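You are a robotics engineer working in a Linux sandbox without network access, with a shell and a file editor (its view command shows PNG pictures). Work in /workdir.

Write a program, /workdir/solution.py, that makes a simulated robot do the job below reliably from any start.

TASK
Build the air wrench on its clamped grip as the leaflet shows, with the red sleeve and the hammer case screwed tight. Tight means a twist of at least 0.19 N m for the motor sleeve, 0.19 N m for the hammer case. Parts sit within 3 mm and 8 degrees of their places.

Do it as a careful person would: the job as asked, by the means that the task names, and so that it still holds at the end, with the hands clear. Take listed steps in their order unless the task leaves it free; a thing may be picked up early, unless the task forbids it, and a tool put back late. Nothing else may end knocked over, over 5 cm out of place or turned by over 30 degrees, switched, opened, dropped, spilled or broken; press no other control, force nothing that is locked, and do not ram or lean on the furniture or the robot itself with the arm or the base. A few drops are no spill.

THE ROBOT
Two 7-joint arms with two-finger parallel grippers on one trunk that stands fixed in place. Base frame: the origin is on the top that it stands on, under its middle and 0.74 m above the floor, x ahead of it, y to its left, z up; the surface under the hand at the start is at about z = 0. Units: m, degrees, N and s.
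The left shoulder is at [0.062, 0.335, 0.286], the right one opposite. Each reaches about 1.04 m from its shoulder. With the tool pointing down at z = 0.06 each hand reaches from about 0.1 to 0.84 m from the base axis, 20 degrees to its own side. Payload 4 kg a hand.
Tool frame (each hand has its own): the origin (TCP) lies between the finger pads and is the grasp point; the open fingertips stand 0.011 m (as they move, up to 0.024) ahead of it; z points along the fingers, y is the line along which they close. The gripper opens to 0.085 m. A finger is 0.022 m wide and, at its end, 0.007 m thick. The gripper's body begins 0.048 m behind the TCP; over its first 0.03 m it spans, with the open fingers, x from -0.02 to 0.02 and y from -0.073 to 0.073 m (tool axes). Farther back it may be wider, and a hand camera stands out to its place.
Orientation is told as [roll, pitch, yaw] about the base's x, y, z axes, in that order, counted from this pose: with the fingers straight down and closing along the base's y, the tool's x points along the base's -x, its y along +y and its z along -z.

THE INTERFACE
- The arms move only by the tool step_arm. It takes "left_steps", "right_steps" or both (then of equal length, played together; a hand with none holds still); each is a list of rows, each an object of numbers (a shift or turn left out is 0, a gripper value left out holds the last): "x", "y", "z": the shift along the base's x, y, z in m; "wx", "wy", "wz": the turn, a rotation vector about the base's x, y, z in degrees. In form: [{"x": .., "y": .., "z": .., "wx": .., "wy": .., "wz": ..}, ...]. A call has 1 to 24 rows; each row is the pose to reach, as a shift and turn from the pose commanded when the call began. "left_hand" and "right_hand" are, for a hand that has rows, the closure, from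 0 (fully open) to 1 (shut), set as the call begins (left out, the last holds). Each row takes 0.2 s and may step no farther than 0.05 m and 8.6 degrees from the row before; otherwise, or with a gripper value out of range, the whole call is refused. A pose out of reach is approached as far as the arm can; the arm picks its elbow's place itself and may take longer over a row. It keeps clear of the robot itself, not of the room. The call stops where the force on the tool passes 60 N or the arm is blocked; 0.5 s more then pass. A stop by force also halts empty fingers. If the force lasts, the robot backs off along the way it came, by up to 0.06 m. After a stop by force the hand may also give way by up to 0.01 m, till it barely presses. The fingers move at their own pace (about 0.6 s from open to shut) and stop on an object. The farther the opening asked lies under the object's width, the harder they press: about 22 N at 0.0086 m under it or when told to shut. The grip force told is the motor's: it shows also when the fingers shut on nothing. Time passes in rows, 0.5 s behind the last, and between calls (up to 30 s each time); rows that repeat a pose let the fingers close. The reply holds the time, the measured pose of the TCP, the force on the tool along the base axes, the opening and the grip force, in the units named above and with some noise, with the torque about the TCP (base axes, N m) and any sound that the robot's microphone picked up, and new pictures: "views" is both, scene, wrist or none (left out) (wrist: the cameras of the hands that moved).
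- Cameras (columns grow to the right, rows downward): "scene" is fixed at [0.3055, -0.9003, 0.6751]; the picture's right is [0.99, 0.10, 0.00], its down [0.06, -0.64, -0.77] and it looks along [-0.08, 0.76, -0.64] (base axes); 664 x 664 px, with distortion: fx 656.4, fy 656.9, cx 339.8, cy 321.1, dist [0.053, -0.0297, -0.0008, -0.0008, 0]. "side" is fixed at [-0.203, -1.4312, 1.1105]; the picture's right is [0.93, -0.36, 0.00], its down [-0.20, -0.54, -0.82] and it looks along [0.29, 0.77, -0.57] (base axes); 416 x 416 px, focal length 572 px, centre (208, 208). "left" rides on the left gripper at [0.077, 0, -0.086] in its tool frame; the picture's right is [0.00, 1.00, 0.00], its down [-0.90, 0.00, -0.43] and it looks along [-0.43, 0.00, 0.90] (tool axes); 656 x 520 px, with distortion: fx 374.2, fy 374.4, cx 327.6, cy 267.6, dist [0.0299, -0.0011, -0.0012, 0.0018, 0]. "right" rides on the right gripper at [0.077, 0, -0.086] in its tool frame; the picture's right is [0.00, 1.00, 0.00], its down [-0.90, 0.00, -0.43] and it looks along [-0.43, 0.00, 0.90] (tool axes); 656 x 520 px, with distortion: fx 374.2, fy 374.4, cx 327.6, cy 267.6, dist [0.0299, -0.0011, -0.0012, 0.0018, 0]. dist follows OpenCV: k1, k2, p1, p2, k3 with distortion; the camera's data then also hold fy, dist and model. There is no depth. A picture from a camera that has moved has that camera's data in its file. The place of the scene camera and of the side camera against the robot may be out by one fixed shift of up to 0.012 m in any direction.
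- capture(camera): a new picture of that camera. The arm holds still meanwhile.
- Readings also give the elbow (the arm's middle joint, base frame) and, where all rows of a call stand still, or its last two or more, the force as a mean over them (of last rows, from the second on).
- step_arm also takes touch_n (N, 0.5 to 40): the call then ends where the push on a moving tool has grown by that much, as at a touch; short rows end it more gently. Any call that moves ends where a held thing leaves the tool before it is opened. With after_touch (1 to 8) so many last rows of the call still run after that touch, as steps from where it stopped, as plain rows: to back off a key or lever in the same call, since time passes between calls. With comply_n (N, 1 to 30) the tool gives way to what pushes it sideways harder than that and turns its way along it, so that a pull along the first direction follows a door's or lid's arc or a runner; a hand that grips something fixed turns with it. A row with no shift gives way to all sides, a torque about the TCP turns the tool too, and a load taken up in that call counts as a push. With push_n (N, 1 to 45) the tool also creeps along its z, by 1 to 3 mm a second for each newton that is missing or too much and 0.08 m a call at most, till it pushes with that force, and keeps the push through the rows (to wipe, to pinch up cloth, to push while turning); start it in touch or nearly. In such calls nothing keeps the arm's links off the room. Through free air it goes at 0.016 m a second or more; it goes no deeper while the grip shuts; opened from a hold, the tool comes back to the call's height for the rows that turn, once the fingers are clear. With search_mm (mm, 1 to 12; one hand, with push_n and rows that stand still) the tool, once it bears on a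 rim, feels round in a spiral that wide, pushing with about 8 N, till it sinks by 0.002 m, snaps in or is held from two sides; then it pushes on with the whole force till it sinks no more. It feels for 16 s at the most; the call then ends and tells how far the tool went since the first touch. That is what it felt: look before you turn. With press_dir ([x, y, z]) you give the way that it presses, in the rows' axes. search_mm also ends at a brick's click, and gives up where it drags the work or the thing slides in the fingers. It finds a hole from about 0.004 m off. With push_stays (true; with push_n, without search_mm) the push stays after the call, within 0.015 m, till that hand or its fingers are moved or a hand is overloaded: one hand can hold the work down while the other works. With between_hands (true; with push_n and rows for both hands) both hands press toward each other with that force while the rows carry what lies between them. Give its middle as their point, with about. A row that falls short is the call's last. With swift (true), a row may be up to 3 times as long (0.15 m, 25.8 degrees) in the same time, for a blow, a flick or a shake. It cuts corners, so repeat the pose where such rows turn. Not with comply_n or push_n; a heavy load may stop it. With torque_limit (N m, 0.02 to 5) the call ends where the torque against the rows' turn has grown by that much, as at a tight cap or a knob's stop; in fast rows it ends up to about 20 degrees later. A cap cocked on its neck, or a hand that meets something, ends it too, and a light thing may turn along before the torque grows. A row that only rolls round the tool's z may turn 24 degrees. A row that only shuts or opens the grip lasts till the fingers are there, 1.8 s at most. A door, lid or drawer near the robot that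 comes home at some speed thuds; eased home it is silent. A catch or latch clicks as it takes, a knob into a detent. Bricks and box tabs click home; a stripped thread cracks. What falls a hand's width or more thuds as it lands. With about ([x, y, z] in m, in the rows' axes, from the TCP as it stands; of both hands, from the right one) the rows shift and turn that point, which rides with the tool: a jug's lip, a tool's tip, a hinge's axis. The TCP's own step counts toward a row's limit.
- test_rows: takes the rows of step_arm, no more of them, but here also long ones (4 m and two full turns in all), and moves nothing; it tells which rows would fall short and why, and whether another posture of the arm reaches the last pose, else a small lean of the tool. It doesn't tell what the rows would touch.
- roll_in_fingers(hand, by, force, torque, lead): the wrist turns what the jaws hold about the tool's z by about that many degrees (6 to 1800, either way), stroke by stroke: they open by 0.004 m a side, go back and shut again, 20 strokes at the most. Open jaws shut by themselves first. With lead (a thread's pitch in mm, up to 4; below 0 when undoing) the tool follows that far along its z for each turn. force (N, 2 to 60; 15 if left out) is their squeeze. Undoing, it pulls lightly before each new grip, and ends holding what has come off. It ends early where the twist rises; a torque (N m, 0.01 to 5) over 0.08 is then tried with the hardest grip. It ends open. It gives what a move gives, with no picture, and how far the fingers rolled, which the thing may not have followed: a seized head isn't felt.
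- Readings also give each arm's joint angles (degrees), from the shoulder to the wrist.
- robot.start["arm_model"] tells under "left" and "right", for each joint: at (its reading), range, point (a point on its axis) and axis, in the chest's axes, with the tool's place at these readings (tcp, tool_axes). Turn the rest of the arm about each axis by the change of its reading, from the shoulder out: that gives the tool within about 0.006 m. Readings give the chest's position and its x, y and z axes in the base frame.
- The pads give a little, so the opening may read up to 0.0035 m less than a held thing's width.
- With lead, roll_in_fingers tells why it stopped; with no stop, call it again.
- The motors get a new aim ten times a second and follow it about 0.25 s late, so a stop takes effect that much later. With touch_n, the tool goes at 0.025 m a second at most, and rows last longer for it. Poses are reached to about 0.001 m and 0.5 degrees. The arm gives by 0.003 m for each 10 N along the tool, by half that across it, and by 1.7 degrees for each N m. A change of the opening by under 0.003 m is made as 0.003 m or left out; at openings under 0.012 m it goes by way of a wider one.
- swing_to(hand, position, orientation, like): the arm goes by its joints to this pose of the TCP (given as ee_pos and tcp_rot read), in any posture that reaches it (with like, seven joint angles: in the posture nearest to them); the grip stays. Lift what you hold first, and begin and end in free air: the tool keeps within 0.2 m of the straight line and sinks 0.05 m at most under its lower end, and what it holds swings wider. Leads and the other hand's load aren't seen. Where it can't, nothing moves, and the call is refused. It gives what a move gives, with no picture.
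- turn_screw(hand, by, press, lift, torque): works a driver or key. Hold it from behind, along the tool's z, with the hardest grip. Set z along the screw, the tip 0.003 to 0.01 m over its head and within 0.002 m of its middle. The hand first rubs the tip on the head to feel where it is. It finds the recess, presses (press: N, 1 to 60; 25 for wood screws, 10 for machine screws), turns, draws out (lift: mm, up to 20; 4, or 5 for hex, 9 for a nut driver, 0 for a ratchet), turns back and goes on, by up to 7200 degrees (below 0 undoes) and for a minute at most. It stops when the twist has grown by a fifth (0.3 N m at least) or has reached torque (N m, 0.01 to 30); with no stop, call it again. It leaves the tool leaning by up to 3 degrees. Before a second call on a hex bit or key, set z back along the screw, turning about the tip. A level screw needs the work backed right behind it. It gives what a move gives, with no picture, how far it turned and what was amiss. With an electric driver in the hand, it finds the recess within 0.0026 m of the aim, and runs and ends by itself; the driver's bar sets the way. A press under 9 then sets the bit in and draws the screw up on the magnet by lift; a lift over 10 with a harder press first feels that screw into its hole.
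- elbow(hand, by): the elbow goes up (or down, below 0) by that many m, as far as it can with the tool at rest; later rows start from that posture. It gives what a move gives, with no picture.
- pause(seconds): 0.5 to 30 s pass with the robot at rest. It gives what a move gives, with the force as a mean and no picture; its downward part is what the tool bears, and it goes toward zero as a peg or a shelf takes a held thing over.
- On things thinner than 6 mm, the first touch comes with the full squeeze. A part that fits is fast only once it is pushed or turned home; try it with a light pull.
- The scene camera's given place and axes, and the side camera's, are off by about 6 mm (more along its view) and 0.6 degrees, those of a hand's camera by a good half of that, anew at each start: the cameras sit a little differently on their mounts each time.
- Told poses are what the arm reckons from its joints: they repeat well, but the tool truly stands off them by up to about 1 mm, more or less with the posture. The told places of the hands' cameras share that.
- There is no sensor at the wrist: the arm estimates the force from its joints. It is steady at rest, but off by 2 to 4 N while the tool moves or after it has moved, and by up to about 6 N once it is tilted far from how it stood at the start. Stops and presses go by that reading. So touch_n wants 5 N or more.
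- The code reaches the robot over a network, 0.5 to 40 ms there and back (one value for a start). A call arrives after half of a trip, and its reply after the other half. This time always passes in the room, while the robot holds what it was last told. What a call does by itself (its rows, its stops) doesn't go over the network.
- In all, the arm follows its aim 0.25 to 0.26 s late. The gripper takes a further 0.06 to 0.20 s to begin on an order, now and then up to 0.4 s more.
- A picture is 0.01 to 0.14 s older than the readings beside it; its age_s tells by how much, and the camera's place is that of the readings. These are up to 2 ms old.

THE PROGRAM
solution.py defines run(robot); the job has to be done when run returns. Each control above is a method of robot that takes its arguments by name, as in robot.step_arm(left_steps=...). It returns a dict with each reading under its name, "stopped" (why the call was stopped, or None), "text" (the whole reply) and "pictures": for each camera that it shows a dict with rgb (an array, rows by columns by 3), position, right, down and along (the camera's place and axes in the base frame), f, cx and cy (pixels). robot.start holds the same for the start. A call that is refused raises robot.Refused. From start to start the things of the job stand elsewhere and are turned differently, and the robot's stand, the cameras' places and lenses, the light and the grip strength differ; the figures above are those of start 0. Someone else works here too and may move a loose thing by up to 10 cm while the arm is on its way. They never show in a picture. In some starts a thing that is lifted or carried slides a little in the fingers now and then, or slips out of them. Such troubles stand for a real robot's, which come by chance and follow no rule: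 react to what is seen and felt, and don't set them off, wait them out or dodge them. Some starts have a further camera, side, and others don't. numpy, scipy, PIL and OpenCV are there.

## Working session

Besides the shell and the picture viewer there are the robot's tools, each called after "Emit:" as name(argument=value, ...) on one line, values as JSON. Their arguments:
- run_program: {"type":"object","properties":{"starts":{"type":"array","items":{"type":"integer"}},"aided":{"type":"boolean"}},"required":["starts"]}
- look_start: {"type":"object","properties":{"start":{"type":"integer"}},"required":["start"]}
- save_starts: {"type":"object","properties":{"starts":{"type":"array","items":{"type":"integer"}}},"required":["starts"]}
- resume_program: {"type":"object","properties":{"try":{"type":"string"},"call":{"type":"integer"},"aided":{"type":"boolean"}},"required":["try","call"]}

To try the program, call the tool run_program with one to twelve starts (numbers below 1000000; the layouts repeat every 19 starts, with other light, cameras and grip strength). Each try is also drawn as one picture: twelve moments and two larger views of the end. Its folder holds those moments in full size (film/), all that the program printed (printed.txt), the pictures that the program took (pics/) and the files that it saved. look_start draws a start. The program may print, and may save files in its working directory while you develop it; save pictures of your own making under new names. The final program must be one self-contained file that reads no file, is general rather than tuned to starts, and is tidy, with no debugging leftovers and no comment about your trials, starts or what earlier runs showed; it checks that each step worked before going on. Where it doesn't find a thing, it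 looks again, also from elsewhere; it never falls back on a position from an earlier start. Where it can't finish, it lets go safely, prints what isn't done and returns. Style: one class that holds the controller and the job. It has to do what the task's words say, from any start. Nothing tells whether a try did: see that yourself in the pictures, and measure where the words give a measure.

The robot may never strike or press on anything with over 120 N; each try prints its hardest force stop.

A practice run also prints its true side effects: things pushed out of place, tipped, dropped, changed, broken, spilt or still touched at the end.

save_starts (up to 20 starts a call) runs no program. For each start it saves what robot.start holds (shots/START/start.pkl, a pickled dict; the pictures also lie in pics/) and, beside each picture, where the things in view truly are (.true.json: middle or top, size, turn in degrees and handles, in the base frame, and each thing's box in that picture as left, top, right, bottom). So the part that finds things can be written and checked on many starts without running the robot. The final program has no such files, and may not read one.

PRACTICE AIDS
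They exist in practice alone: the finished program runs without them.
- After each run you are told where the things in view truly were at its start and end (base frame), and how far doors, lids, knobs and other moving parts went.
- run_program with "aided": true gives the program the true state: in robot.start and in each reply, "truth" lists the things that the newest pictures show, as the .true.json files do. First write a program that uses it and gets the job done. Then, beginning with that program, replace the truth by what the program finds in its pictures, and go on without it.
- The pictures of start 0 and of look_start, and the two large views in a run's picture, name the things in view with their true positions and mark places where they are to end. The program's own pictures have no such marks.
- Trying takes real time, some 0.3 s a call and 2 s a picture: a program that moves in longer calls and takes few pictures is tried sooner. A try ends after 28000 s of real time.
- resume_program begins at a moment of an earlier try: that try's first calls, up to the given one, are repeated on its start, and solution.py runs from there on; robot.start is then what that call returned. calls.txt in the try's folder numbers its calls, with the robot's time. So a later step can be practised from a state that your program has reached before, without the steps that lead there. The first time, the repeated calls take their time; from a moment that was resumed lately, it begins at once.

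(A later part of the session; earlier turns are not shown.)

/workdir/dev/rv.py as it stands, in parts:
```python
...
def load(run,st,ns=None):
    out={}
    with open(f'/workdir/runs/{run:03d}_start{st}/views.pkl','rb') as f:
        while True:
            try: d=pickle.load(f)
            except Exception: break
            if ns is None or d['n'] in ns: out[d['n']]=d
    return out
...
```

```bash
cd /workdir/dev; cat lg.sh; cat rv.py; ./lg.sh 011 0 | tail -80
```

```text
#!/bin/bash
# usage: lg.sh run start [from] [to]
grep -E "^[0-9]+ " /workdir/runs/$1_start$2/log.txt | awk -v a=${3:-0} -v b=${4:-99999} '$1>=a && $1<=b' | grep -v -E "^\S+     (swing|trim${5:+|$5})" | sed -E 's/the force on the tool changed by as much as was asked.*got/TOUCH/; s/stopped in row [0-9]+ \([a-z]+ hand\): //; s/; the commanded pose is now the measured one//; s/ 0\.0\]/]/g; s/\[-?0\.0 -?0\.0\]//g' | cut -c1-200
from dimfit import *
KN={k.name:k for k in KINDS}
def load(run,st,ns=None):
    out={}
    with open(f'/workdir/runs/{run:03d}_start{st}/views.pkl','rb') as f:
        while True:
            try: d=pickle.load(f)
            except Exception: break
            if ns is None or d['n'] in ns: out[d['n']]=d
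    return out
def view(d):
    b=mk(); b.mount=d['mount']; b.grip=d['grip']; b.bench=d['bench']; rgb=cv2.imdecode(d['jpg'],1)
    v=b.make_view(dict(rgb=rgb,f=d['focal'][0],fy=d['focal'][1],cx=d['centre'][0],cy=d['centre'][1],dist=d['dist']),d['hand'],d['tool'],d['width'],STAND); v.soft=rgb
    return b,v
def part(d,name,near=None):
    c=[p for p in d['parts'] if p[0]==name]; return min(c,key=lambda p:norm(p[2][:3,3]-d['tool'][:3,3]))
if __name__=='__main__':
    run,st=int(sys.argv[1]),int(sys.argv[2]); ns=list(map(int,sys.argv[3:])); D=load(run,st,ns)
    grid([view(D[n])[1].soft for n in ns],n=3 if len(ns)!=4 else 2,s=1 if len(ns)<5 else .8)
2420   sight 0.69 [0.9 0.4] 
2428   in True 169.31 want 111.50 [0.5 -0.1] [0.3 -2.1 -1.1]
2428     look 185
2445   search 167.22 None ion: [0.0001, 0.0001, 0.2855]
2447   in True 158.82 want 111.50 [-4.1 -0.3] [-0.6 -1.2 -1.2]
2447     look 186
2464   search 156.61 None ion: [0.0001, 0.0001, 0.2855]
2466   in True 148.51 want 111.50 [-2.9 -0.4] [-0.6 -0.4 0.9]
2466     look 187
2483   search 148.21 None ion: [0.0001, 0.0001, 0.2855]
2488     look 188
2488   held 0.05
2488   SLID 0.11 [0.6 -0.0 -0.5] [-0.0 4.1 -0.0]
2488   sight 0.66 [0.9 0.2] 
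2497   in True 148.94 want 111.50 [-0.2 -0.0] [0.3 -2.2 0.3]
2497     look 189
2514   search 148.44 None ion: [0.0001, 0.0001, 0.2855]
2516   in True 148.54 want 111.50 [0.6 -0.1] [-0.1 -0.5 1.1]
2516     look 190
2533   search 148.44 None ion: [0.0001, 0.0001, 0.2855]
2534   in True 148.64 want 111.50 [1.7 -0.2] [0.1 -1.0 0.7]
2534     look 191
2551   search 148.64 None ion: [0.0001, 0.0001, 0.2855]
2556 MISHAP the case doesn't go in
2562     look 192
2562   held 0.04
2566   down False [-0.0 -0.4 -6.5] [-0.8 -0.4 -0.8]
2570 PICK case 0.00 [140.0 -80.0 40.4] left 54.50 [120.0 0.0] 0.01 67.50 None
2571     look 193
2571   seen case 0.18 [-1.9 4.2] 
2575   at [-0.2 0.1 -0.2] False False
2577   shut 54.50 [0.2 -0.0 -0.0] [-0.2 -0.9 0.4]
2584     look 194
2584   held 0.09
2584   SLID 0.15 [0.0 0.0 6.2] [0.0 5.5]
2584   sight 0.70 [1.1 0.3] 
2590   in True 163.47 want 111.50 [-0.3 0.1] [0.2 -0.6 -0.1]
2590     look 195
2607   search 162.37 None ion: [0.0001, 0.0001, 0.2855]
2609   in True 149.77 want 111.50 [2.3 0.3] [-0.4 -1.8 -1.8]
2609     look 196
2627   search 144.99 None ion: [0.0001, 0.0001, 0.2855]
2628   in True 141.98 want 111.50 [3.3 -2.2] [-0.3 -0.7]
2628     look 197
2645   search 142.08 None ion: [0.0001, 0.0001, 0.2855]
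2651     look 198
2651   held 0.03
2651   sight 0.72 [1.3 -0.2] 
2661   in True 141.28 want 111.50 [0.3 -0.3] [0.7 -0.4 1.3]
2661     look 199
2679   search 140.67 None ion: [0.0001, 0.0001, 0.2855]
2680   in True 140.87 want 111.50 [0.1 1.8] [-0.5 -0.5]
2680     look 200
2697   search 140.77 None ion: [0.0001, 0.0001, 0.2855]
2698   in True 141.17 want 111.50 [1.5 1.8] [-1.2 -1.4 1.2]
2698     look 201
2715   search 140.57 None ion: [0.0001, 0.0001, 0.2855]
2720 MISHAP the case doesn't go in
2727     look 202
2727   held 0.03
2731   down False [0.0 0.3 -6.2] [-0.5 -1.5 -0.2]
2734 PICK case 0.00 [140.0 -80.0 40.4] left 54.50 [120.0 0.0] 0.01 67.50 None
2737     look 203
2737   seen case 0.04 [-0.3 5.5] 
2737 MISHAP the case is not where it was
2739 SEEK ['case'] [140.0 -80.0 40.4]
2740     look 204
2745     look 205
2754     look 206
2754   FOUND case 0.43 0.52691007 [146.2 -2.2 27.8] 94.20
2754 PICK case 94.20 [146.2 -2.2 27.8] right 54.50 [90.0 55.0] 12.13 67.50 [280.0 120.0 40.4]
2770     look 207
2770   seen case 0.28 [-0.2 -1.0] [0.0 0.0 -0.2]
2774   at [-0.1 0.1 0.2] False False
2776   shut 54.50 [0.1 0.1 0.2] [0.8 1.0 3.9]
2789     look 208
2789   held 0.11
2789   SLID 0.21 [-6.0 -0.0 4.7] [-0.0 4.2 -0.0]
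2793   down False [-0.5 0.1 -5.8] [3.3 0.6 0.8]
2796 FAILED no attempt led anywhere
```

```bash
cd /workdir/dev; for s in 0 1 3 12 13 14 15 16 17 18; do echo "== $s"; ./lg.sh 011 $s | grep -E "PICK|check|PRESS" | awk '/PICK/{n=$3" "$4} /check/{printf "%s:%s@%s/%s@%s  ", n,$3,$4,$6,$7} /PRESS/{printf "PRESS(%s,%s) ",$3,$4}' | sed -E 's/ [0-9.]+:/:/g; s/\.00//g'; echo; done
```

```text
== 0
bearing:0.34@0/0.22@4  bronze plate:0.55@0/0.39@4  rotor:0.51@-1/0.43@4  cylinder:0.48@0/0.32@4  vane:0.31@1/0.26@4  vane:0.31@1/0.29@4  vane:0@-2/0.16@9  vane:0@-2/0.16@5  vane:0.33@0/0.22@4  vane:0.33@1/0.27@4  alloy plate:0.53@2/0.46@4  bearing:0.36@2/0.31@4  sleeve:0.41@-2/0.35@4  cage:0.51@0/0.41@4  pin:0.40@1/0.35@4  pin:0.40@1/0.35@4  bush:0.39@0/0.31@4  spring:0.34@-2/0.29@5  anvil:0.10@1/0.11@20  
== 1
bearing:0.37@1/0.21@4  bronze plate:0.52@0/0.26@4  rotor:0.48@-1/0.35@4  cylinder:0.48@0/0.31@4  vane:0.33@0/0.23@4  vane:0.30@0/0.21@4  vane:0@-2/0.17@9  vane:0@-2/0.15@5  vane:0.30@0/0.23@4  vane:0.34@1/0.23@4  alloy plate:0.53@1/0.44@4  bearing:0.38@2/0.33@4  sleeve:0.47@-1/0.35@4  cage:0.48@-1/0.39@4  pin:0.38@1/0.29@4  pin:0.37@2/0.33@4  bush:0.36@-1/0.25@22  spring:0.33@-1/0.29@4  anvil:0.24@-1/0.21@5  case:0.16@0/0.12@6  
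== 3
bearing:0.33@-1/0.22@8  bronze plate:0.49@0/0.23@7  rotor:0.52@-2/0.29@4  cylinder:0.45@0/0.32@4  vane:0.32@0/0.25@16  vane:0.12@2/0.15@4  vane:0.06@2/0.16@10  vane:0.12@2/0.12@4  vane:0.32@0/0.30@4  
== 12
bearing:0.37@-1/0.18@7  bronze plate:0.52@0/0.22@4  rotor:0.54@-1/0.28@4  cylinder:0.47@0/0.29@4  vane:0@-2/0.20@6  vane:0@-2/0.21@4  PRESS(4,1.34) vane:0@-2/0.15@10  vane:0@-2/0.19@18  vane:0.33@1/0.31@5  vane:0.34@0/0.27@6  alloy plate:0.52@1/0.19@4  bearing:0.37@-2/0.26@4  sleeve:0.42@1/0.33@4  cage:0.47@-1/0.28@4  pin:0.39@1/0.24@5  pin:0.37@1/0.26@4  bush:0.30@-2/0.28@19  spring:0.34@-1/0.31@5  anvil:0.17@1/0.16@4  
== 13
bearing:0.37@0/0.29@4  bronze plate:0.52@0/0.37@4  rotor:0.45@0/0.40@4  cylinder:0.50@0/0.33@4  vane:0.36@1/0.23@4  vane:0@-2/0.20@5  vane:0@-2/0.17@10  vane:0@-2/0.15@5  vane:0.33@1/0.26@19  vane:0.36@1/0.28@4  alloy plate:0.53@0/0.36@4  bearing:0.38@2/0.27@4  sleeve:0.44@-2/0.35@4  cage:0.45@-1/0.32@4  pin:0.35@0/0.23@5  pin:0.38@0/0.25@4  bush:0.33@-1/0.23@20  spring:0.33@-1/0.31@4  anvil:0.31@-1/0.28@4  case:0.14@0/0.14@5  
== 14
bearing:0.38@-1/0.23@4  bronze plate:0.54@0/0.43@4  rotor:0.48@-2/0.24@4  cylinder:0.46@0/0.28@4  vane:0.32@1/0.24@19  vane:0.06@2/0.14@9  vane:0.06@2/0.17@9  vane:0.31@0/0.27@4  vane:0.30@1/0.18@4  vane:0.33@0/0.29@17  alloy plate:0.50@1/0.27@4  bearing:0.34@1/0.22@4  
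== 15
bearing:0.35@0/0.19@5  bronze plate:0.55@1/0.45@4  rotor:0.54@-1/0.39@4  cylinder:0.45@0/0.28@4  vane:0.35@2/0.32@4  vane:0.32@0/0.27@4  vane:0@-2/0.15@10  vane:0@-2/0.16@4  vane:0.36@0/0.23@4  vane:0.34@0/0.25@4  alloy plate:0.51@1/0.33@4  bearing:0.35@2/0.31@4  
== 16
bearing:0.33@2/0.19@4  bronze plate:0.49@0/0.23@4  rotor:0.49@-1/0.41@4  cylinder:0.44@-1/0.24@4  vane:0.33@0/0.26@4  vane:0@-2/0.15@8  vane:0@-2/0.16@24  vane:0@-2/0.14@11  vane:0.32@1/0.23@4  vane:0.29@1/0.20@4  alloy plate:0.51@0/0.14@4  bearing:0.33@0/0.25@4  sleeve:0.41@0/0.35@4  cage:0.52@-1/0.32@4  pin:0.39@2/0.31@4  pin:0.39@1/0.39@4  bush:0.37@-1/0.26@29  spring:0.34@-2/0.29@4  
== 17
bearing:0.34@0/0.19@6  bronze plate:0.47@0/0.33@4  rotor:0.49@0/0.39@4  cylinder:0.43@0/0.27@4  vane:0.31@0/0.22@7  vane:0.31@0/0.26@5  vane:0.32@0/0.27@4  vane:0@-2/0.14@9  vane:0.36@0/0.27@4  vane:0@-2/0.21@4  PRESS(4,0.83) alloy plate:0.57@2/0.42@4  bearing:0.35@-1/0.25@4  sleeve:0.41@0/0.34@4  cage:0.46@-2/0.21@4  pin:0.37@0/0.23@4  pin:0.35@0/0.24@5  bush:0.39@-2/0.25@18  spring:0.32@-1/0.30@4  anvil:0.28@0/0.17@4  case:0.19@1/0.17@5  
== 18
bearing:0.33@0/0.19@4  bronze plate:0.45@-1/0.28@4  rotor:0.51@-1/0.47@4  cylinder:0.44@0/0.26@4  vane:0.34@0/0.30@4  vane:0.29@2/0.29@4  vane:0@-2/0.17@8  vane:0@-2/0.16@6  vane:0.30@0/0.23@4  vane:0.30@0/0.28@4  alloy plate:0.58@2/0.51@4  bearing:0.37@0/0.36@4  sleeve:0.39@-1/0.34@4  cage:0.46@-1/0.29@4  pin:0.38@1/0.37@4  pin:0.37@1/0.27@4  bush:0.37@-1/0.23@23  spring:0.33@-1/0.31@4  anvil:0.10@2/0.12@31  case:0.17@1/0.15@4  
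```

```bash
cd /workdir/dev; for s in 0 12 18; do echo "== $s"; ./lg.sh 011 $s | awk '/PICK spring/{p=1} /PICK case/{if(p&&q++>0)exit} p' | cut -c1-150; done
```

```text
== 0
705 PICK spring 0.00 [474.4 -142.1 8.4] left 16.60 [150.0 0.0] 0.47 29.60 None
709     look 74
709   seen spring 0.30 [0.2 -0.4] 
711   at [-0.3 -0.1 -0.0] False False
712   shut 16.80 [0.2 -0.3 -0.0] [0.1 -1.2 1.9]
717     look 75
717   held 0.18
717   SLID 0.30 [-0.0 0.1 0.3] [0.0 -5.1 -0.0]
717   sight 0.76 [-0.4 0.3] 
720   in False 144.05 want 143.50 [-0.1 0.1] [0.7 -0.6 2.8]
724     look 76
724   check 0.34 -2.00 else 0.29 5.00
724 PICK anvil 96.60 [414.0 -348.8 12.9] right 20.00 [90.0 90.0] 6.14 33.00 [260.0 40.0 12.9]
732     look 77
732   seen anvil 0.26 [-1.4 1.2] [0.0 0.0 -0.8]
735   at [-0.1 0.3 -0.2] False False
736   shut 20.00 [-0.1 0.1] [0.6 1.0 1.7]
744     look 78
744   held 0.36
744   SLID 0.41 [-0.2 -0.0 1.7] [0.0 0.4 -0.1]
748   down True [-0.1 -0.2 -1.5] [0.9 1.1 -1.8]
751 PICK anvil 96.60 [260.0 40.0 12.9] left 20.00 [100.0 55.0] 12.40 33.00 None
761     look 79
761   seen anvil 0.22 [-2.1 4.8] [0.0 -0.0 -1.5]
766   at [0.1 0.1 -1.4] True False
767   shut 20.00 [-1.2 -0.5 -1.4] [2.1 -1.3 4.7]
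770 REFUSED it found no way there; nothing moved [17.5 35.3 -0.3 119.8 -46.4 57.0 -41.8] [36.4 50.2 0.0 59.6 -43.9 104.1 127.1]
780     look 80
780   held 0.10
780   SLID 0.21 [0.2 0.3 -0.5] [-0.0 9.6 0.4]
780   sight 0.59 [-0.8 0.2] 
784   in True 155.75 want 125.50 [-0.8 -0.2] [-0.4 -1.1 1.0]
784     look 81
801   search 153.50 None ion: [0.0001, 0.0001, 0.2855]
803   in True 151.89 want 125.50 [-3.9 0.8] [-1.4 -1.2 -0.3]
803     look 82
811   search 130.42 it sank and bears again, or is held from two sides and): it sank and bears again, or is held from two sides; the commanded pose is
813   in True 130.63 want 125.50 [0.7 0.2] [0.2 -1.3 1.2]
813     look 83
830   search 128.99 None ion: [0.0001, 0.0001, 0.2855]
832   in True 127.70 want 125.50 [-0.5 0.9] [0.0 -1.9 0.1]
836     look 84
836   check 0.10 1.00 else 0.11 20.00
836 PICK case 94.20 [421.4 -483.1 27.8] right 54.50 [90.0 55.0] 12.20 67.50 [280.0 120.0 40.4]
848     look 85
848   seen case 0.29 [0.4 0.2] [0.0 -0.0 0.3]
851   at [-0.1 -0.3 -0.0] False False
853   shut 54.80 [0.1 -0.1 -0.4] [1.6 -0.1 -0.3]
866     look 86
866   held 0.21
870   down True [-0.0 0.5 1.6] [2.6 2.3 2.0]
== 12
848 PICK spring 0.00 [314.4 235.1 8.4] right 16.60 [250.0 0.0] 0.02 29.60 None
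852     look 80
852   seen spring 0.33 [0.1 0.6] 
855   at [0.1 -0.3 -0.0] False False
856   shut 16.70 [0.3 -0.2 0.2] [0.7 -0.5 -0.3]
862     look 81
862   held 0.23
862   sight 0.67 [-0.2 -0.0] 
865   in False 143.44 want 143.50 [0.1 0.2] [0.1 -0.8 -0.2]
869     look 82
869   check 0.34 -1.00 else 0.31 5.00
869 PICK anvil 96.60 [509.2 -67.1 12.9] left 20.00 [90.0 90.0] 6.57 33.00 [280.0 -40.0 12.9]
880     look 83
880   seen anvil 0.21 [-1.9 -1.1] [-0.0 0.0 0.7]
884   at [-0.3 -0.3 0.4] False False
885   shut 19.70 [-0.3 -0.2 0.6] [-0.6 -0.8 1.5]
893     look 84
893   held 0.29
897   down True [-0.1 0.0 0.1] [0.0 -0.7 -0.8]
899 PICK anvil 96.60 [280.0 -40.0 12.9] left 20.00 [90.0 55.0] 12.10 33.00 None
905     look 85
905   seen anvil 0.17 [-0.4 -4.5] [0.0 -0.0 4.0]
908   at [-0.2 0.1 -0.7] False False
909   shut 20.00 [0.6 -0.2] [0.9 0.3 1.0]
922     look 86
922   held 0.15
922   SLID 0.24 [-3.0 0.0 2.9] [-0.0 9.8 0.1]
922   sight 0.51 [-0.8 0.4] 
925   in True 153.26 want 125.50 [0.2 -0.1] [-1.2 0.8 -1.0]
925     look 87
942   search 150.79 None ition: [-0.0, 0.0001, 0.2858]
943   in True 148.76 want 125.50 [-1.9 1.8] [-1.1 0.8 -1.5]
943     look 88
952   search 139.42 it sank and bears again, or is held from two sides and): it sank and bears again, or is held from two sides; the commanded pose is
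955   in True 127.41 want 125.50 [-4.0 2.2] [-0.5 1.2 -1.5]
959     look 89
959   check 0.17 1.00 else 0.16 4.00
959 PICK case 94.20 [559.7 -171.7 27.8] right 54.50 [90.0 90.0] 7.70 67.50 [280.0 -60.0 27.8]
971     look 90
971   seen case 0.23 [0.9 0.7] [0.0 -0.0 -0.3]
974   at [-0.1 0.1 -1.0] False False
976   shut 54.30 [0.1 -0.0 -0.3] [0.2 0.6 -1.4]
982     look 91
982   held 0.14
986   down True [0.5 -0.1 0.2] [-0.7 -0.9]
== 18
752 PICK spring 0.00 [233.5 16.6 8.4] right 16.60 [240.0 0.0] 0.02 29.60 None
756     look 75
756   seen spring 0.34 [-1.3 -0.4] 
759   at [-0.2 -0.2 -0.2] False False
760   shut 16.70 [0.3 0.1 -0.2] [0.8 -2.0 -0.3]
765     look 76
765   held 0.25
765   sight 0.73 [0.3 -0.3] 
770   in False 143.92 want 143.50 [0.3 -0.3] [1.5 -0.8 2.6]
773     look 77
773   check 0.33 -1.00 else 0.31 4.00
773 PICK anvil 96.60 [512.5 -503.9 12.9] right 20.00 [270.0 -45.0] 10.89 33.00 None
782     look 78
782   seen anvil 0.30 [-1.4 -0.3] [-0.0 -0.0 -3.0]
784   at [-0.2 -0.2 -0.4] False False
786   shut 20.10 [0.2 -0.1 -0.2] [1.8 -1.4 3.1]
788 REFUSED it found no way there; nothing moved [9.4 37.0 1.4 134.3 -69.6 -47.1 9.9] [27.0 36.3 0.0 78.8 -13.4 108.0 -17.2]
798     look 79
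798   held 0.19
798   SLID 0.28 [1.9 -0.5 1.2] [-0.1 15.3 0.5]
798   sight 0.64 [-0.9 -0.4] 
804   in True 150.32 want 125.50 [0.6 -0.3] [4.0 -3.8 -0.3]
804     look 80
813   search 126.28 it sank and bears again, or is held from two sides and): it sank and bears again, or is held from two sides; the commanded pose is
817     look 81
817   check 0.10 2.00 else 0.12 31.00
817 PICK case 94.20 [303.7 -271.4 27.8] left 54.50 [270.0 -90.0] 7.67 67.50 [140.0 -160.0 27.8]
828     look 82
828   seen case 0.33 [-0.2 -1.0] [0.0 -0.0 -0.3]
832   at [0.3 0.3 -0.3] False False
833   shut 54.30 [0.2 0.2 0.1] [-1.6 -0.5 -1.2]
840     look 83
840   held 0.24
844   down True [-0.2 -0.1 -0.1] [-1.7 0.6 0.6]
```

```bash
cd /workdir/dev; cat dimfit.py; cat show.py; for s in 1 13 17 16; do echo "== $s"; ./lg.sh 011 $s | awk '/PICK anvil/{p=1} /PICK case/{if(p)exit} p' | cut -c1-150 | head -60; done
```

```text
from sol import *
Record=record
import pickle,sys
from show import grid
np.set_printoptions(precision=2,suppress=True,linewidth=170)
a_=math.radians(25.5); N0=frame([.077,0,-.086],np.c_[[0,1,0],[-math.cos(a_),0,-math.sin(a_)],[-math.sin(a_),0,math.cos(a_)]])
BALLS=np.array([[.06,y,z,.047] for y in(-.33,.33) for z in np.arange(.02,.34,.03)]+[[0,0,z,.045] for z in(.02,.05,.08)]+[[0,0,z,.025] for z in np.arange(.1,.4,.02)])
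def mk():
    b=Builder.__new__(Builder); b.mount={h:N0.copy() for h in HANDS}; return b
def vs(b,d,tag,h=None): return [b.make_view(p,p['hand'],p['tool'],p['width'],BALLS) for p in d['views'] if p['tag']==tag and h in(None,p['hand'])]
def nud(x): return frame(x[:3],Rotation.from_rotvec(x[3:],degrees=True).as_matrix())
def twist(T,x): return frame(T[:3,3]+x[:3],Rotation.from_rotvec(x[3:],degrees=True).as_matrix()@T[:3,:3])
def draw(b,v,body,T,s=3,reach=2,pad=12,**kw):
    P,uv,n=b.outline(v,body,T,**kw); off,w=b.find_edges(v,uv,n,reach)
    box=np.r_[uv.min(0)-pad,uv.max(0)+pad].astype(int).clip(0,[655,519,655,519])
    im=cv2.resize(v.soft[box[1]:box[3],box[0]:box[2]],None,fx=s,fy=s,interpolation=cv2.INTER_CUBIC)
    for p,k,o in zip((uv-box[:2]+.5)*s-.5,w,off): cv2.circle(im,(int(p[0]*8),int(p[1]*8)),7,(0,255,255) if k>0.4 and abs(o)<0.8 else (255,0,255),-1,cv2.LINE_AA,3)
    return im
def dimstep(b,fn,D,items,reach,keys=None,**kw):
    "items: (view,T). returns normal-equation rows for dims by finite differences"
    keys=keys or list(D); Js,rs,ws=[],[],[]
    for v,T in items:
        eye=apply(inv(T),b.camera(v)[:3,3])
        def S(D):
            body=fn(Record(**D)); return np.vstack([body.edges]+[flanks(s,eye) for s in body.sides]),body
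        s0,body=S(D); P=apply(T,s0[:,:3]); uv=b.project(v,P); n=unit(b.project(v,P+1e-4*s0[:,3:]@T[:3,:3].T)-uv)[:,::-1]*[1,-1]
        ok=~hidden(body.tubes,s0[:,:3],eye)
        if not kw.get('on_hand'): ok&=sample(v.free,uv[None],cv2.INTER_NEAREST)[0]>0
        if ok.sum()<3: continue
        off,w=b.find_edges(v,uv[ok],n[ok],reach); J=[]
        for k in keys:
            for e in(1e-4,-1e-4):
                s1=S({**D,k:D[k]+e})[0]
                if len(s1)==len(s0): break
            J.append(((b.project(v,apply(T,s1[:,:3]))-uv)*n).sum(1)[ok]/e)
        Js.append(np.array(J).T); rs.append(off); ws.append(w)
    return np.vstack(Js),np.concatenate(rs),np.concatenate(ws)
import json
def jview(b,f,width=0.085):
    d=json.load(open(f+'.json')); d['rgb']=cv2.imread(f+'.png')[:,:,::-1].copy(); h=f.split('_')[-1]
    u,_,vt=np.linalg.svd(np.c_[d['right'],d['down'],d['along']]); C=frame(d['position'],u@vt)
    a=math.radians(25.5); N=frame([.077,0,-.086],np.c_[[0,1,0],[-math.cos(a),0,-math.sin(a)],[-math.sin(a),0,math.cos(a)]])
    return b.make_view(d,h,C@inv(N),width)
def crop(b,v,p,r=0.035,n=300):
    "virtual pinhole looking at p, z up"
    e=b.camera(v)[:3,3]; a=unit(np.array(p)-e); rt=unit(np.cross(a,Z)) if abs(a[2])<.98 else -Y; rt=unit(rt-a*(a@rt)); dn=np.cross(a,rt); s=np.linspace(-r,r,n)
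    return sample(v.soft,b.project(v,np.array(p)+s[None,:,None]*rt+s[:,None,None]*dn),cv2.INTER_CUBIC)
import glob
MT=None
def baked(v,m):
    v.tool0=v.tool; v.tool=v.tool@m@inv(N0); return v
def old003():
    b=mk(); b.mount=pickle.load(open('mounts.pkl','rb'))[0][0]; V={}
    for f in glob.glob('../runs/003_start0/pics/*.png'):
        if '/000' in f: continue
        v=jview(b,f[:-4]); v.tool=shifted(v.tool,-np.array([.92,-.64,0] if v.hand=='left' else [-.19,1.41,-.3])*MM); V[int(f.split('/')[-1][:3])]=baked(v,b.mount[v.hand])
    return V
def start_views(st,tags=('cal',)):
    d=pickle.load(open(f'../runs/009_start{st}/views.pkl','rb')); b=mk(); b.mount=pickle.load(open('mounts.pkl','rb'))[st][0]
    return [baked(v,b.mount[v.hand]) for t in tags for v in vs(b,d,t)],d['truth']
def near(b,V,p,dmax=0.26,m=40):
    o=[]
    for v in V:
        u=b.project(v,np.array(p))
        if m<u[0]<656-m and m<u[1]<320 and norm(b.camera(v)[:3,3]-p)<dmax: o.append(v)
    return o
def dims(b,fn,D,items,keys,spread,reaches=(3,3,2,2,2,1.5,1.5,1.5)):
    "items: [T,views]"
    spread=np.array(spread,float); D.update({k:D[k]+0.0013*(i+1) for i,k in enumerate(keys)})
    for reach in reaches:
        H=np.eye(len(keys))*.3; g=np.zeros(len(keys)); ms=[]
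        for it in items:
            body=fn(Record(**D)); it[0],_=b.fit(body,it[0],it[1],spread,(reach,)); T=it[0]; JJ=[];BB=[];rr=[];ww=[]
            for v in it[1]:
                eye=apply(inv(T),b.camera(v)[:3,3]); s0=np.vstack([body.edges]+[flanks(s,eye) for s in body.sides]); P=apply(T,s0[:,:3]); uv=b.project(v,P); n=unit(b.project(v,P+1e-4*s0[:,3:]@T[:3,:3].T)-uv)[:,::-1]*[1,-1]
                ok=~hidden(body.tubes,s0[:,:3],eye)&(sample(v.free,uv[None],cv2.INTER_NEAREST)[0]>0)
                if ok.sum()<3: continue
                J,r,w=dimstep(b,fn,D,[(v,T)],reach,keys)
                B=np.array([((b.project(v,apply(twisted(T,e*spread*.01),s0[:,:3]))-uv)*n).sum(1)[ok]*100 for e in np.eye(6)]).T
                JJ.append(J);BB.append(B);rr.append(r);ww.append(w)
            if not JJ: continue
            J,B,r,w=map(np.concatenate,(JJ,BB,rr,ww)); ms.append(np.median(abs(r[w>.2]))) if (w>.2).any() else 0
            w=w/(1+(r/(0.3*reach))**2); Bi=inv(B.T@(B*w[:,None])+np.eye(6)); JB=J.T@(B*w[:,None])
            H+=J.T@(J*w[:,None])-JB@Bi@JB.T; g+=J.T@(w*r)-JB@Bi@B.T@(w*r)
        for k,x in zip(keys,np.linalg.solve(H,g)): D[k]=float(D[k]+np.clip(1.4*x,-1,1))
    print({k:round(x,2) for k,x in D.items()},'res %.2f'%np.median(ms),len(items),sum(len(i[1]) for i in items))
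def dcrop(b,v,body,T,n=300,**kw):
    im=draw(b,v,body,T,1,**kw); return draw(b,v,body,T,n/max(im.shape),**kw)
def rectv(b,v,o,u,w,hw,hh,res=0.2,grid=10):
    a,c=np.meshgrid(np.arange(-hw,hw,res),np.arange(hh,-hh,-res)); im=sample(v.soft,b.project(v,np.array(o)+(a[...,None]*u+c[...,None]*w)*MM),cv2.INTER_CUBIC).copy()
    for k in range(-int(hw/grid),int(hw/grid)+1): x=int(round((k*grid+hw)/res)); im[::5,min(x,im.shape[1]-1)]=(0,255,255) if k else (255,255,0)
    for k in range(-int(hh/grid),int(hh/grid)+1): y=int(round((hh-k*grid)/res)); im[min(y,im.shape[0]-1),::5]=(0,255,255) if k else (255,255,0)
    return im
import pickle,sys,numpy as np,cv2
def grid(ims,f='/workdir/my/a.png',n=4,s=1,g=0.75):
    ims=[cv2.resize(i,None,fx=s,fy=s,interpolation=cv2.INTER_AREA if s<1 else cv2.INTER_CUBIC) for i in ims]
    ims=[np.dstack([i]*3) if i.ndim==2 else i for i in ims]
    h=max(i.shape[0] for i in ims)+2;w=max(i.shape[1] for i in ims)+2; n=min(n,len(ims))
    W=np.zeros((h*((len(ims)+n-1)//n),w*n,3),np.uint8)
    for k,i in enumerate(ims): W[k//n*h:k//n*h+i.shape[0],k%n*w:k%n*w+i.shape[1]]=i
    cv2.imwrite(f,(255*(W[:,:,::-1]/255.)**g).astype(np.uint8))
if __name__=='__main__':
    d=pickle.load(open(f'../runs/009_start{sys.argv[1]}/views.pkl','rb'))
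    grid([v['rgb'] for v in d['views'] if v['tag']==sys.argv[2]],s=0.7)
== 1
982 PICK anvil 96.60 [336.7 -305.2 12.9] left 20.00 [270.0 -90.0] 6.05 33.00 [140.0 -80.0 12.9]
988     look 100
988   seen anvil 0.31 [0.8 -0.4] [-0.0 0.0 -0.1]
991   at [0.4 0.3 -0.8] False False
992   shut 19.90 [-0.5 0.1 -0.5] [-0.6 2.4 -0.5]
1004     look 101
1004   held 0.27
1008   down True [-0.3 0.3 0.2] [-1.5 1.4 -3.3]
1011 PICK anvil 96.60 [140.0 -80.0 12.9] left 20.00 [90.0 50.0] 11.13 33.00 None
1019     look 102
1019   seen anvil 0.21 [1.3 4.9] [0.0 0.0 -0.2]
1022   at [-0.3 0.2 -0.2] False False
1023   shut 19.60 [-0.1 0.5 -0.2] [-0.4 -1.4 -3.8]
1038     look 103
1038   held 0.13
1038   SLID 0.19 [-3.0 0.2 2.4] [-0.0 -0.1 0.3]
1038   sight 0.38 [0.6 0.4] 
1043   in True 126.62 want 125.50 [-0.5 -0.6] [-0.7 -3.0 -1.6]
1047     look 104
1047   check 0.24 -1.00 else 0.21 5.00
== 13
747 PICK anvil 96.60 [454.4 -39.5 12.9] left 20.00 [270.0 -90.0] 5.93 33.00 [180.0 0.0 12.9]
757     look 77
757   seen anvil 0.21 [0.8 -1.9] [0.0 0.0 3.7]
760   at [-0.3 0.4 -0.3] False False
761   shut 19.70 [0.0 -0.4 0.1] [-1.7 0.4 0.1]
769     look 78
769   held 0.21
769   SLID 0.26 [-0.5 0.6 2.1] [-0.0 -0.8 -0.8]
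773   down True [0.1 -0.3 -2.0] [-1.8 -0.2 -2.2]
775 PICK anvil 96.60 [180.0 0.0 12.9] left 20.00 [100.0 55.0] 12.17 33.00 None
784     look 79
784   seen anvil 0.22 [2.0 3.1] [-0.0 -0.0 -0.5]
788   at [-0.0 -0.3 -1.5] True False
790   shut 19.90 [-1.3 -0.6 -1.2] [2.3 -0.6 -0.1]
793 REFUSED it found no way there; nothing moved [29.6 25.3 0.9 128.4 -54.5 54.3 -46.7] [36.4 51.9 0.0 61.8 -43.3 101.2 129.9]
803     look 80
803   held 0.13
803   SLID 0.21 [-5.8 0.2 4.4] [0.0 -4.7 0.3]
803   sight 0.60 [-0.0 0.1] 
806   in True 148.26 want 125.50 [0.5] [0.0 0.1 -3.1]
806     look 81
823   search 146.99 None est position: [0.0001, -0.0, 0.2858]
824   in True 147.36 want 125.50 [-1.0 -2.1] [0.5 3.1 -1.9]
824     look 82
840   search 129.97 it sank and bears again, or is held from two sides and): it sank and bears again, or is held from two sides; the commanded pose is
842   in True 129.93 want 125.50 [2.8 0.3] [-1.2 -1.4 -3.1]
842     look 83
846   search 123.54 it sank and bears again, or is held from two sides and): it sank and bears again, or is held from two sides; the commanded pose is
850     look 84
850   check 0.31 -1.00 else 0.28 4.00
== 17
815 PICK anvil 96.60 [166.5 -343.7 12.9] left 20.00 [270.0 -45.0] 10.05 33.00 None
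824     look 77
824   seen anvil 0.23 [3.2 -2.2] [0.0 0.0 1.0]
827   at [-0.2 -0.3 0.1] False False
828   shut 20.20 [-0.4 -0.0 -0.1] [-2.7 1.0 5.2]
841     look 78
841   held 0.24
841   SLID 0.31 [0.3 -0.7 2.8] [-0.0 7.1 1.1]
841   sight 0.60 [-0.5 -0.1] 
845   in True 149.38 want 125.50 [0.0 -0.2] [-1.2 0.1 5.2]
845     look 79
853   search 131.25 it sank and bears again, or is held from two sides and): it sank and bears again, or is held from two sides; the commanded pose is
854   in True 131.24 want 125.50 [3.6 0.4] [0.1 0.8 4.4]
854     look 80
859   search 125.27 it sank and bears again, or is held from two sides and): it sank and bears again, or is held from two sides; the commanded pose is
863     look 81
863   check 0.28 0.00 else 0.17 4.00
== 16
770 PICK anvil 96.60 [398.9 -476.9 12.9] right 20.00 [270.0 -90.0] 5.65 33.00 [260.0 40.0 12.9]
776     look 78
776   seen anvil 0.20 [0.6 0.8] [0.0 0.0 -4.1]
779   at [-0.2 0.2 -0.5] False False
780   shut 20.00 [0.1 -0.0 -0.3] [0.4 -0.8 0.8]
789     look 79
789   held 0.13
793   down True [0.0 -0.0 0.4] [3.0 0.3 -2.4]
796 PICK anvil 96.60 [260.0 40.0 12.9] left 20.00 [90.0 50.0] 11.33 33.00 None
807     look 80
807   seen anvil 0.13 [-2.7 -3.2] [-0.0 0.0 -0.2]
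807 MISHAP the anvil is not where it was
810 SEEK ['anvil'] [260.0 40.0 12.9]
813     look 81
818     look 82
827     look 83
827   FOUND anvil 0.25 0.7705957 [258.9 40.3 12.9] 96.60
827 PICK anvil 96.60 [258.9 40.3 12.9] left 20.00 [90.0 50.0] 11.13 33.00 None
862     look 84
862   seen anvil 0.16 [-42.4 -64.3] [-0.0 0.0 175.8]
862 MISHAP the anvil is not where it was
865 SEEK ['anvil'] [258.9 40.3 12.9]
868     look 85
873     look 86
882     look 87
882 SEEK ['anvil'] [310.0 80.0]
917     look 88
922     look 89
931     look 90
931 SEEK ['anvil'] [140.0 80.0]
962     look 91
966     look 92
975     look 93
975   FOUND anvil 0.25 0.73592335 [255.9 40.9 17.7] 105.00
975 PICK anvil 105.00 [255.9 40.9 17.7] left 20.00 [180.0 55.0] 11.78 33.00 None
996     look 94
996   seen anvil 0.11 [3.5 -4.0] [-0.0 0.0 -1.5]
996 MISHAP the anvil is not where it was
999 SEEK ['anvil'] [255.9 40.9 17.7]
1002     look 95
1007     look 96
1016     look 97
1016 SEEK ['anvil'] [310.0 80.0]
1051     look 98
1056     look 99
1065     look 100
1065 SEEK ['anvil'] [140.0 80.0]
1097     look 101
1102     look 102
1110     look 103
1110   FOUND anvil 0.26 0.7407867 [255.9 40.8 17.7] 105.00
1110 PICK anvil 105.00 [255.9 40.8 17.7] left 20.00 [180.0 55.0] 11.78 33.00 None
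1132     look 104
1132   seen anvil 0.13 [7.3 -6.1] [-0.0 0.0 -7.1]
1132 MISHAP the anvil is not where it was
1135 SEEK ['anvil'] [255.9 40.8 17.7]
1139     look 105
1143     look 106
1152     look 107
1152 SEEK ['anvil'] [310.0 80.0]
```

```bash
cd /workdir/dev; python3 rv.py 11 0 79 80 81 82 83 84
```

```text
(no output)
```

View /workdir/my/a.png

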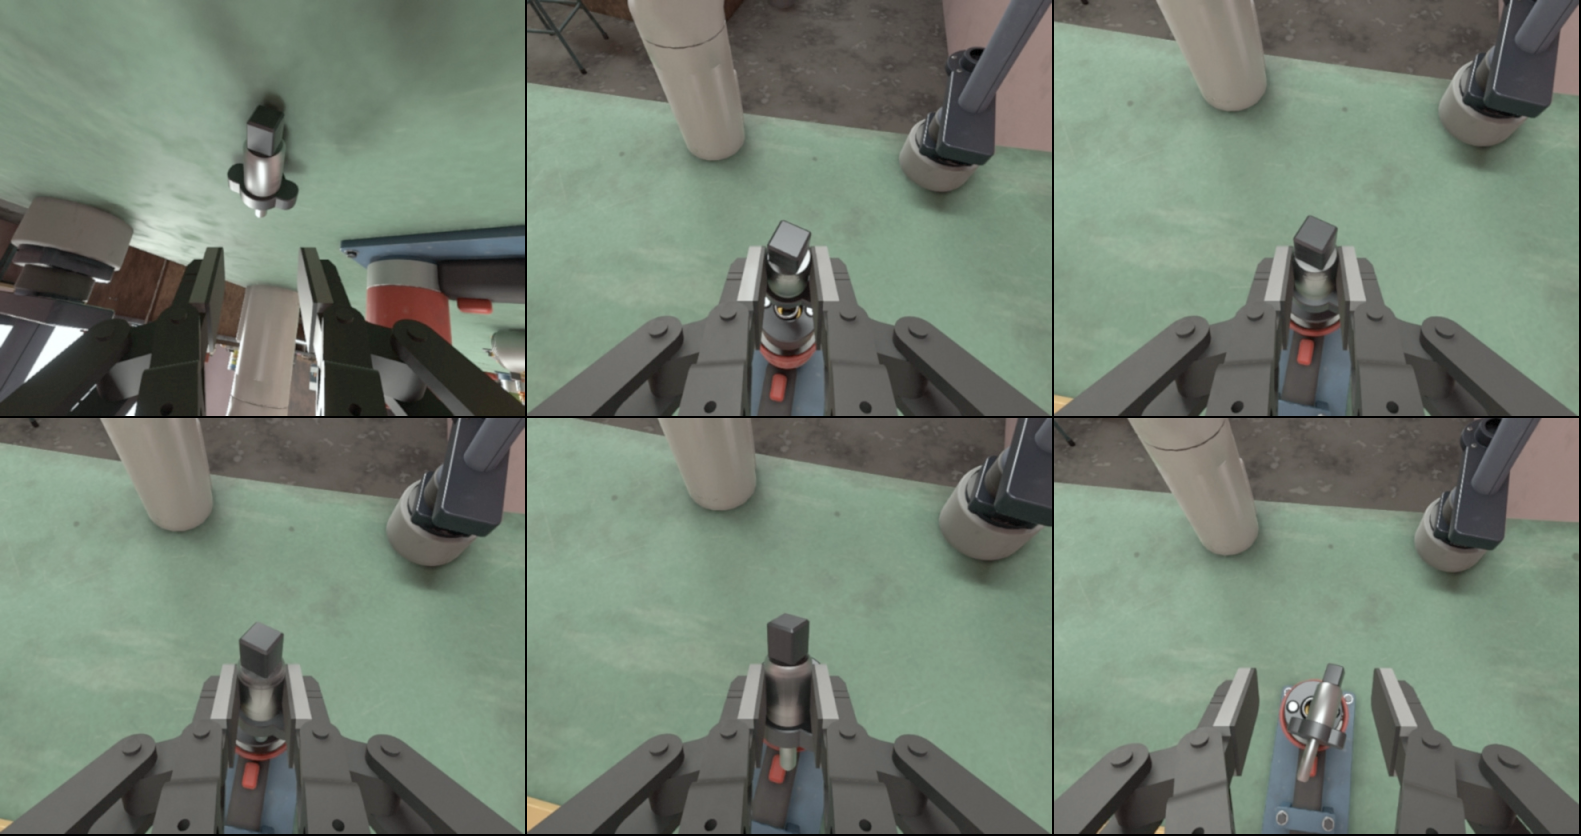

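```bash
cd /workdir/dev; for s in 14 15 0 12 13 16 17 18 1; do echo "== $s"; ./lg.sh 011 $s | awk '/PICK sleeve/{p=1} /PICK cage/{if(p)exit} p' | grep -v -E "look|  at |shut" | cut -c1-220 | tail -14; done
```

```text
== 14
428 PICK sleeve 90.00 [617.5 -370.8 29.4] right 60.00 [270.0 -55.0] 12.23 73.00 [260.0 40.0 40.4]
439   seen sleeve 0.60 [-0.3 -0.3] [-0.0 -0.0 -0.0]
463   held 0.49
467   down True [0.4 0.4 1.3] [-3.5 -1.5]
470 PICK sleeve 0.00 [260.0 40.0 40.4] right 60.00  0.01 73.00 None
474   seen sleeve 0.39 [0.9 -0.3] 
485   held 0.40
485   sight 0.72 [-0.0 -0.3] 
493   in False 34.91 want 37.00 [0.1 0.8] [0.0 0.5 4.3]
557   screw 107.90 None 638, 0.6119] chest position: [0.0001, 0.0001, 0.2858] chest axes: [[1.0, 0.0,], [0.0, 1.0,], [0.0, 0.0, 1.0]] fingers rolled: 950.0 strokes: 6
616   screw 109.50 None 559, 0.6051] chest position: [0.0001, 0.0001, 0.2858] chest axes: [[1.0, 0.0,], [0.0, 1.0,], [0.0, 0.0, 1.0]] fingers rolled: 720.0 strokes: 5
689   screw 112.30 None 0591, 0.607] chest position: [0.0001, 0.0001, 0.2858] chest axes: [[1.0, 0.0,], [0.0, 1.0,], [0.0, 0.0, 1.0]] fingers rolled: 900.0 strokes: 6
748   screw 113.10 None 0562, 0.606] chest position: [0.0001, 0.0001, 0.2858] chest axes: [[1.0, 0.0,], [0.0, 1.0,], [0.0, 0.0, 1.0]] fingers rolled: 720.0 strokes: 5
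748 FAILED the sleeve doesn't come tight
== 15
439 REFUSED it found no way there; nothing moved [46.3 28.3 -0.6 113.7 -36.7 66.3 -35.6] [-19.8 15.1 0.0 132.1 -96.4 36.0 135.2]
451   held 0.29
451   SLID 0.38 [-2.2 0.0 2.1] [0.0 0.2]
455   down True [-0.1 -0.2 -2.7] [-0.4 1.5 0.6]
458 PICK sleeve 0.00 [540.0 300.0 40.4] left 60.00 [120.0 0.0] 0.02 73.00 None
469   seen sleeve 0.40 [-0.5 1.1] 
481   held 0.38
481   sight 0.81 [-0.1 0.0] 
490   in False 34.23 want 37.00 [-0.4 -0.0] [1.0 2.7 1.8]
553   screw 107.80 None .344, 0.706] chest position: [0.0001, 0.0001, 0.2857] chest axes: [[1.0, 0.0,], [0.0, 1.0,], [0.0, 0.0, 1.0]] fingers rolled: 940.0 strokes: 6
625   screw 112.60 None .344, 0.706] chest position: [0.0001, 0.0001, 0.2857] chest axes: [[1.0, 0.0,], [0.0, 1.0,], [0.0, 0.0, 1.0]] fingers rolled: 900.0 strokes: 6
696   screw 116.60 None .344, 0.706] chest position: [0.0001, 0.0001, 0.2857] chest axes: [[1.0, 0.0,], [0.0, 1.0,], [0.0, 0.0, 1.0]] fingers rolled: 900.0 strokes: 6
768   screw 118.20 None .344, 0.706] chest position: [0.0001, 0.0001, 0.2857] chest axes: [[1.0, 0.0,], [0.0, 1.0,], [0.0, 0.0, 1.0]] fingers rolled: 900.0 strokes: 6
768 FAILED the sleeve doesn't come tight
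== 0
470 PICK sleeve 0.00 [304.4 -302.2 40.4] left 60.00 [110.0 0.0] 0.54 73.00 None
474   seen sleeve 0.44 [-0.1 -0.2] 
486   held 0.40
486   sight 0.79 [-0.2 0.1] 
496   in True 37.32 want 37.00 [0.4 -0.4] [-1.8 0.2 0.7]
559   screw 104.90 None 449, 0.7061] chest position: [0.0001, 0.0001, 0.2855] chest axes: [[1.0, 0.0,], [0.0, 1.0,], [0.0, 0.0, 1.0]] fingers rolled: 920.0 strokes: 6
585   screw 104.50 the twist at the wrist rose to the torque asked for xes: [[1.0, 0.0,], [0.0, 1.0,], [0.0, 0.0, 1.0]] fingers rolled: 143.0 strokes: 3 stopped: the twist at the wrist rose to the tor
587   check 0.41 -2.00 else 0.35 4.00
== 12
600 PICK sleeve 90.00 [81.4 -161.1 29.4] right 60.00 [90.0 45.0] 10.48 73.00 [120.0 200.0 40.4]
605   seen sleeve 0.19 [0.3 0.4] 
621   held 0.04
621   SLID 0.09 [-0.1 -0.0 0.2] [-0.0 5.2 -0.0]
626   down False [0.5 -0.0 -6.3] [-1.6 0.6 -1.4]
629 PICK sleeve 0.00 [120.0 200.0 40.4] right 60.00 [60.0 0.0] 1.79 73.00 None
636   seen sleeve 0.43 [1.3 -3.6] 
648   held 0.41
648   sight 0.72 [0.1 0.3] 
657   in True 37.34 want 37.00 [-0.0 0.7] [-0.5 -0.1 -0.1]
720   screw 106.00 None 0.0489, 0.599] chest position: [-0.0, 0.0001, 0.2858] chest axes: [[1.0, 0.0,], [0.0, 1.0,], [0.0, 0.0, 1.0]] fingers rolled: 920.0 strokes: 6
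746   screw 105.30 the twist at the wrist rose to the torque asked for xes: [[1.0, 0.0,], [0.0, 1.0,], [0.0, 0.0, 1.0]] fingers rolled: 143.0 strokes: 3 stopped: the twist at the wrist rose to the tor
748   check 0.42 1.00 else 0.33 4.00
== 13
451 SEEK ['sleeve'] [251.1 -215.3 29.4]
469   FOUND sleeve 0.56 0.71229726 [156.6 -249.0 29.4] 90.00
469 PICK sleeve 90.00 [156.6 -249.0 29.4] left 60.00 [270.0 -45.0] 9.76 73.00 [260.0 40.0 40.4]
476   seen sleeve 0.60 [-0.4 -0.1] [-0.0 -0.0 -0.0]
495   held 0.56
498   down True [0.2 0.0 0.2] [-2.1 0.9 -2.3]
502 PICK sleeve 0.00 [260.0 40.0 40.4] left 60.00 [220.0 0.0] 0.02 73.00 None
506   seen sleeve 0.48 [0.8 0.3] 
517   held 0.43
517   sight 0.74 [0.4 -0.2] 
527   in True 37.22 want 37.00 [-0.8 0.5] [-2.4 0.6 0.4]
590   screw 104.40 None -0.344, 0.706] chest position: [0.0001, -0.0, 0.2858] chest axes: [[1.0, 0.0,], [0.0, 1.0,], [0.0, 0.0, 1.0]] fingers rolled: 920.0 strokes: 6
615   screw 105.20 the twist at the wrist rose to the torque asked for xes: [[1.0, 0.0,], [0.0, 1.0,], [0.0, 0.0, 1.0]] fingers rolled: 144.0 strokes: 3 stopped: the twist at the wrist rose to the tor
617   check 0.44 -2.00 else 0.35 4.00
== 16
496 PICK sleeve 90.00 [373.6 -373.2 29.4] left 60.00 [270.0 -45.0] 9.65 73.00 [260.0 40.0 40.4]
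504   seen sleeve 0.59 [0.1 0.2] [-0.0 -0.0 -0.1]
524   held 0.55
528   down True [-0.0 -0.5 0.6] [1.0 1.0 -0.9]
531 PICK sleeve 0.00 [260.0 40.0 40.4] left 60.00 [220.0 0.0] 0.02 73.00 None
535   seen sleeve 0.45 [0.6 -0.6] 
546   held 0.41
546   sight 0.73 [0.0 -0.7] 
554   in True 37.39 want 37.00 [0.4 0.3] [-1.3 1.3 -2.4]
617   screw 104.40 None 7, -0.3442, 0.706] chest position: [0.0, 0.0, 0.2858] chest axes: [[1.0, 0.0,], [0.0, 1.0,], [0.0, 0.0, 1.0]] fingers rolled: 920.0 strokes: 6
643   screw 103.90 the twist at the wrist rose to the torque asked for xes: [[1.0, 0.0,], [0.0, 1.0,], [0.0, 0.0, 1.0]] fingers rolled: 143.0 strokes: 3 stopped: the twist at the wrist rose to the tor
645   check 0.41 0.00 else 0.35 4.00
== 17
536 PICK sleeve 90.00 [213.2 -142.0 29.4] left 60.00 [280.0 -55.0] 12.49 73.00 [120.0 -160.0 40.4]
547   seen sleeve 0.59 [1.7 0.6] [-0.0 0.0 -0.7]
565   held 0.53
569   down True [-0.3 0.2 -0.2] [-2.0 -0.3 5.7]
572 PICK sleeve 0.00 [120.0 -160.0 40.4] left 60.00 [200.0 0.0] 0.02 73.00 None
576   seen sleeve 0.42 [-0.2 -0.5] 
586   held 0.39
586   sight 0.75 [0.3 -0.2] 
596   in True 37.02 want 37.00 [0.1 0.1] [-1.3 1.4 2.1]
659   screw 104.80 None .3432, 0.706] chest position: [-0.0002, -0.0, 0.2857] chest axes: [[1.0, 0.0,], [0.0, 1.0,], [0.0, 0.0, 1.0]] fingers rolled: 940.0 strokes: 6
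685   screw 104.60 the twist at the wrist rose to the torque asked for xes: [[1.0, 0.0,], [0.0, 1.0,], [0.0, 0.0, 1.0]] fingers rolled: 119.0 strokes: 3 stopped: the twist at the wrist rose to the tor
687   check 0.41 0.00 else 0.34 4.00
== 18
478   held 0.34
482   down True [-0.2 -0.5 0.2] [-1.3 -1.7 0.5]
485 PICK sleeve 90.00 [140.0 -160.0 29.4] left 60.00 [270.0 -55.0] 9.71 73.00 [140.0 -160.0 40.4]
490   seen sleeve 0.57 [3.8 -0.4] [-0.0 -0.0 0.1]
507   held 0.43
511   down True [0.2 -0.4 -0.1] [2.4 -0.7 0.9]
514 PICK sleeve 0.00 [140.0 -160.0 40.4] left 60.00 [140.0 0.0] 0.01 73.00 None
520   seen sleeve 0.42 [0.4 -0.4] 
532   held 0.39
532   sight 0.73 [0.1 -0.4] 
540   in True 37.32 want 37.00 [-0.2] [-1.3 -0.8 0.1]
602   screw 105.90 None 45, 0.7061] chest position: [0.0001, -0.0001, 0.2858] chest axes: [[1.0, 0.0,], [0.0, 1.0,], [0.0, 0.0, 1.0]] fingers rolled: 920.0 strokes: 6
628   screw 106.20 the twist at the wrist rose to the torque asked for xes: [[1.0, 0.0,], [0.0, 1.0,], [0.0, 0.0, 1.0]] fingers rolled: 143.0 strokes: 3 stopped: the twist at the wrist rose to the tor
631   check 0.39 -1.00 else 0.34 4.00
== 1
677 SEEK ['sleeve'] [273.3 32.2 60.2]
700   FOUND sleeve 0.54 0.7570966 [287.3 21.2 29.4] 90.00
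700 PICK sleeve 90.00 [287.3 21.2 29.4] right 60.00 [270.0 -50.0] 10.50 73.00 [260.0 40.0 40.4]
716   seen sleeve 0.56 [0.7 -0.6] [-0.0 -0.0 0.1]
734   held 0.52
738   down True [0.3 0.0 -0.2] [3.1 -0.8 -0.8]
741 PICK sleeve 0.00 [260.0 40.0 40.4] right 60.00  0.01 73.00 None
745   seen sleeve 0.47 [0.2 -0.2] 
758   held 0.46
758   sight 0.79 [-0.1 -0.4] 
766   in True 37.61 want 37.00 [0.1 0.3] [-0.8 -0.1 0.8]
831   screw 105.00 None est position: [-0.0, -0.0001, 0.2857] chest axes: [[1.0, 0.0,], [0.0, 1.0,], [0.0, 0.0, 1.0]] stops so far: 1 fingers rolled: 950.0 strokes: 6
856   screw 105.20 the twist at the wrist rose to the torque asked for ], [0.0, 1.0,], [0.0, 0.0, 1.0]] stops so far: 1 fingers rolled: 119.0 strokes: 3 stopped: the twist at the wrist rose to the tor
858   check 0.47 -1.00 else 0.35 4.00
```

```bash
cd /workdir/dev; cat > t1.py <<'E'
from rv import *
for st in (0,1,3,12,13,14,15,16,17,18):
    D=load(11,st); last=None; print('==',st)
    for n,d in D.items():
        for t in d['truth'] or []:
            if 'sleeve' in str(t.get('name','')):
                s=str({k:v for k,v in t.items() if k not in('box','boxes','name')})
                if s!=last: print(n,s[:230])
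                last=s
E
python3 t1.py | head -90; ls ../my | head -50; ls ../runs/011_start14
```

```text
== 0
== 1
== 3
== 12
== 13
== 14
== 15
== 16
== 17
== 18
a.png
b.png
leaf.png
leafz.png
scenes0.png
scenes1.png
scenes2.png
calls.txt
film
film.png
log.txt
pics
printed.txt
solution.py
views.pkl
```

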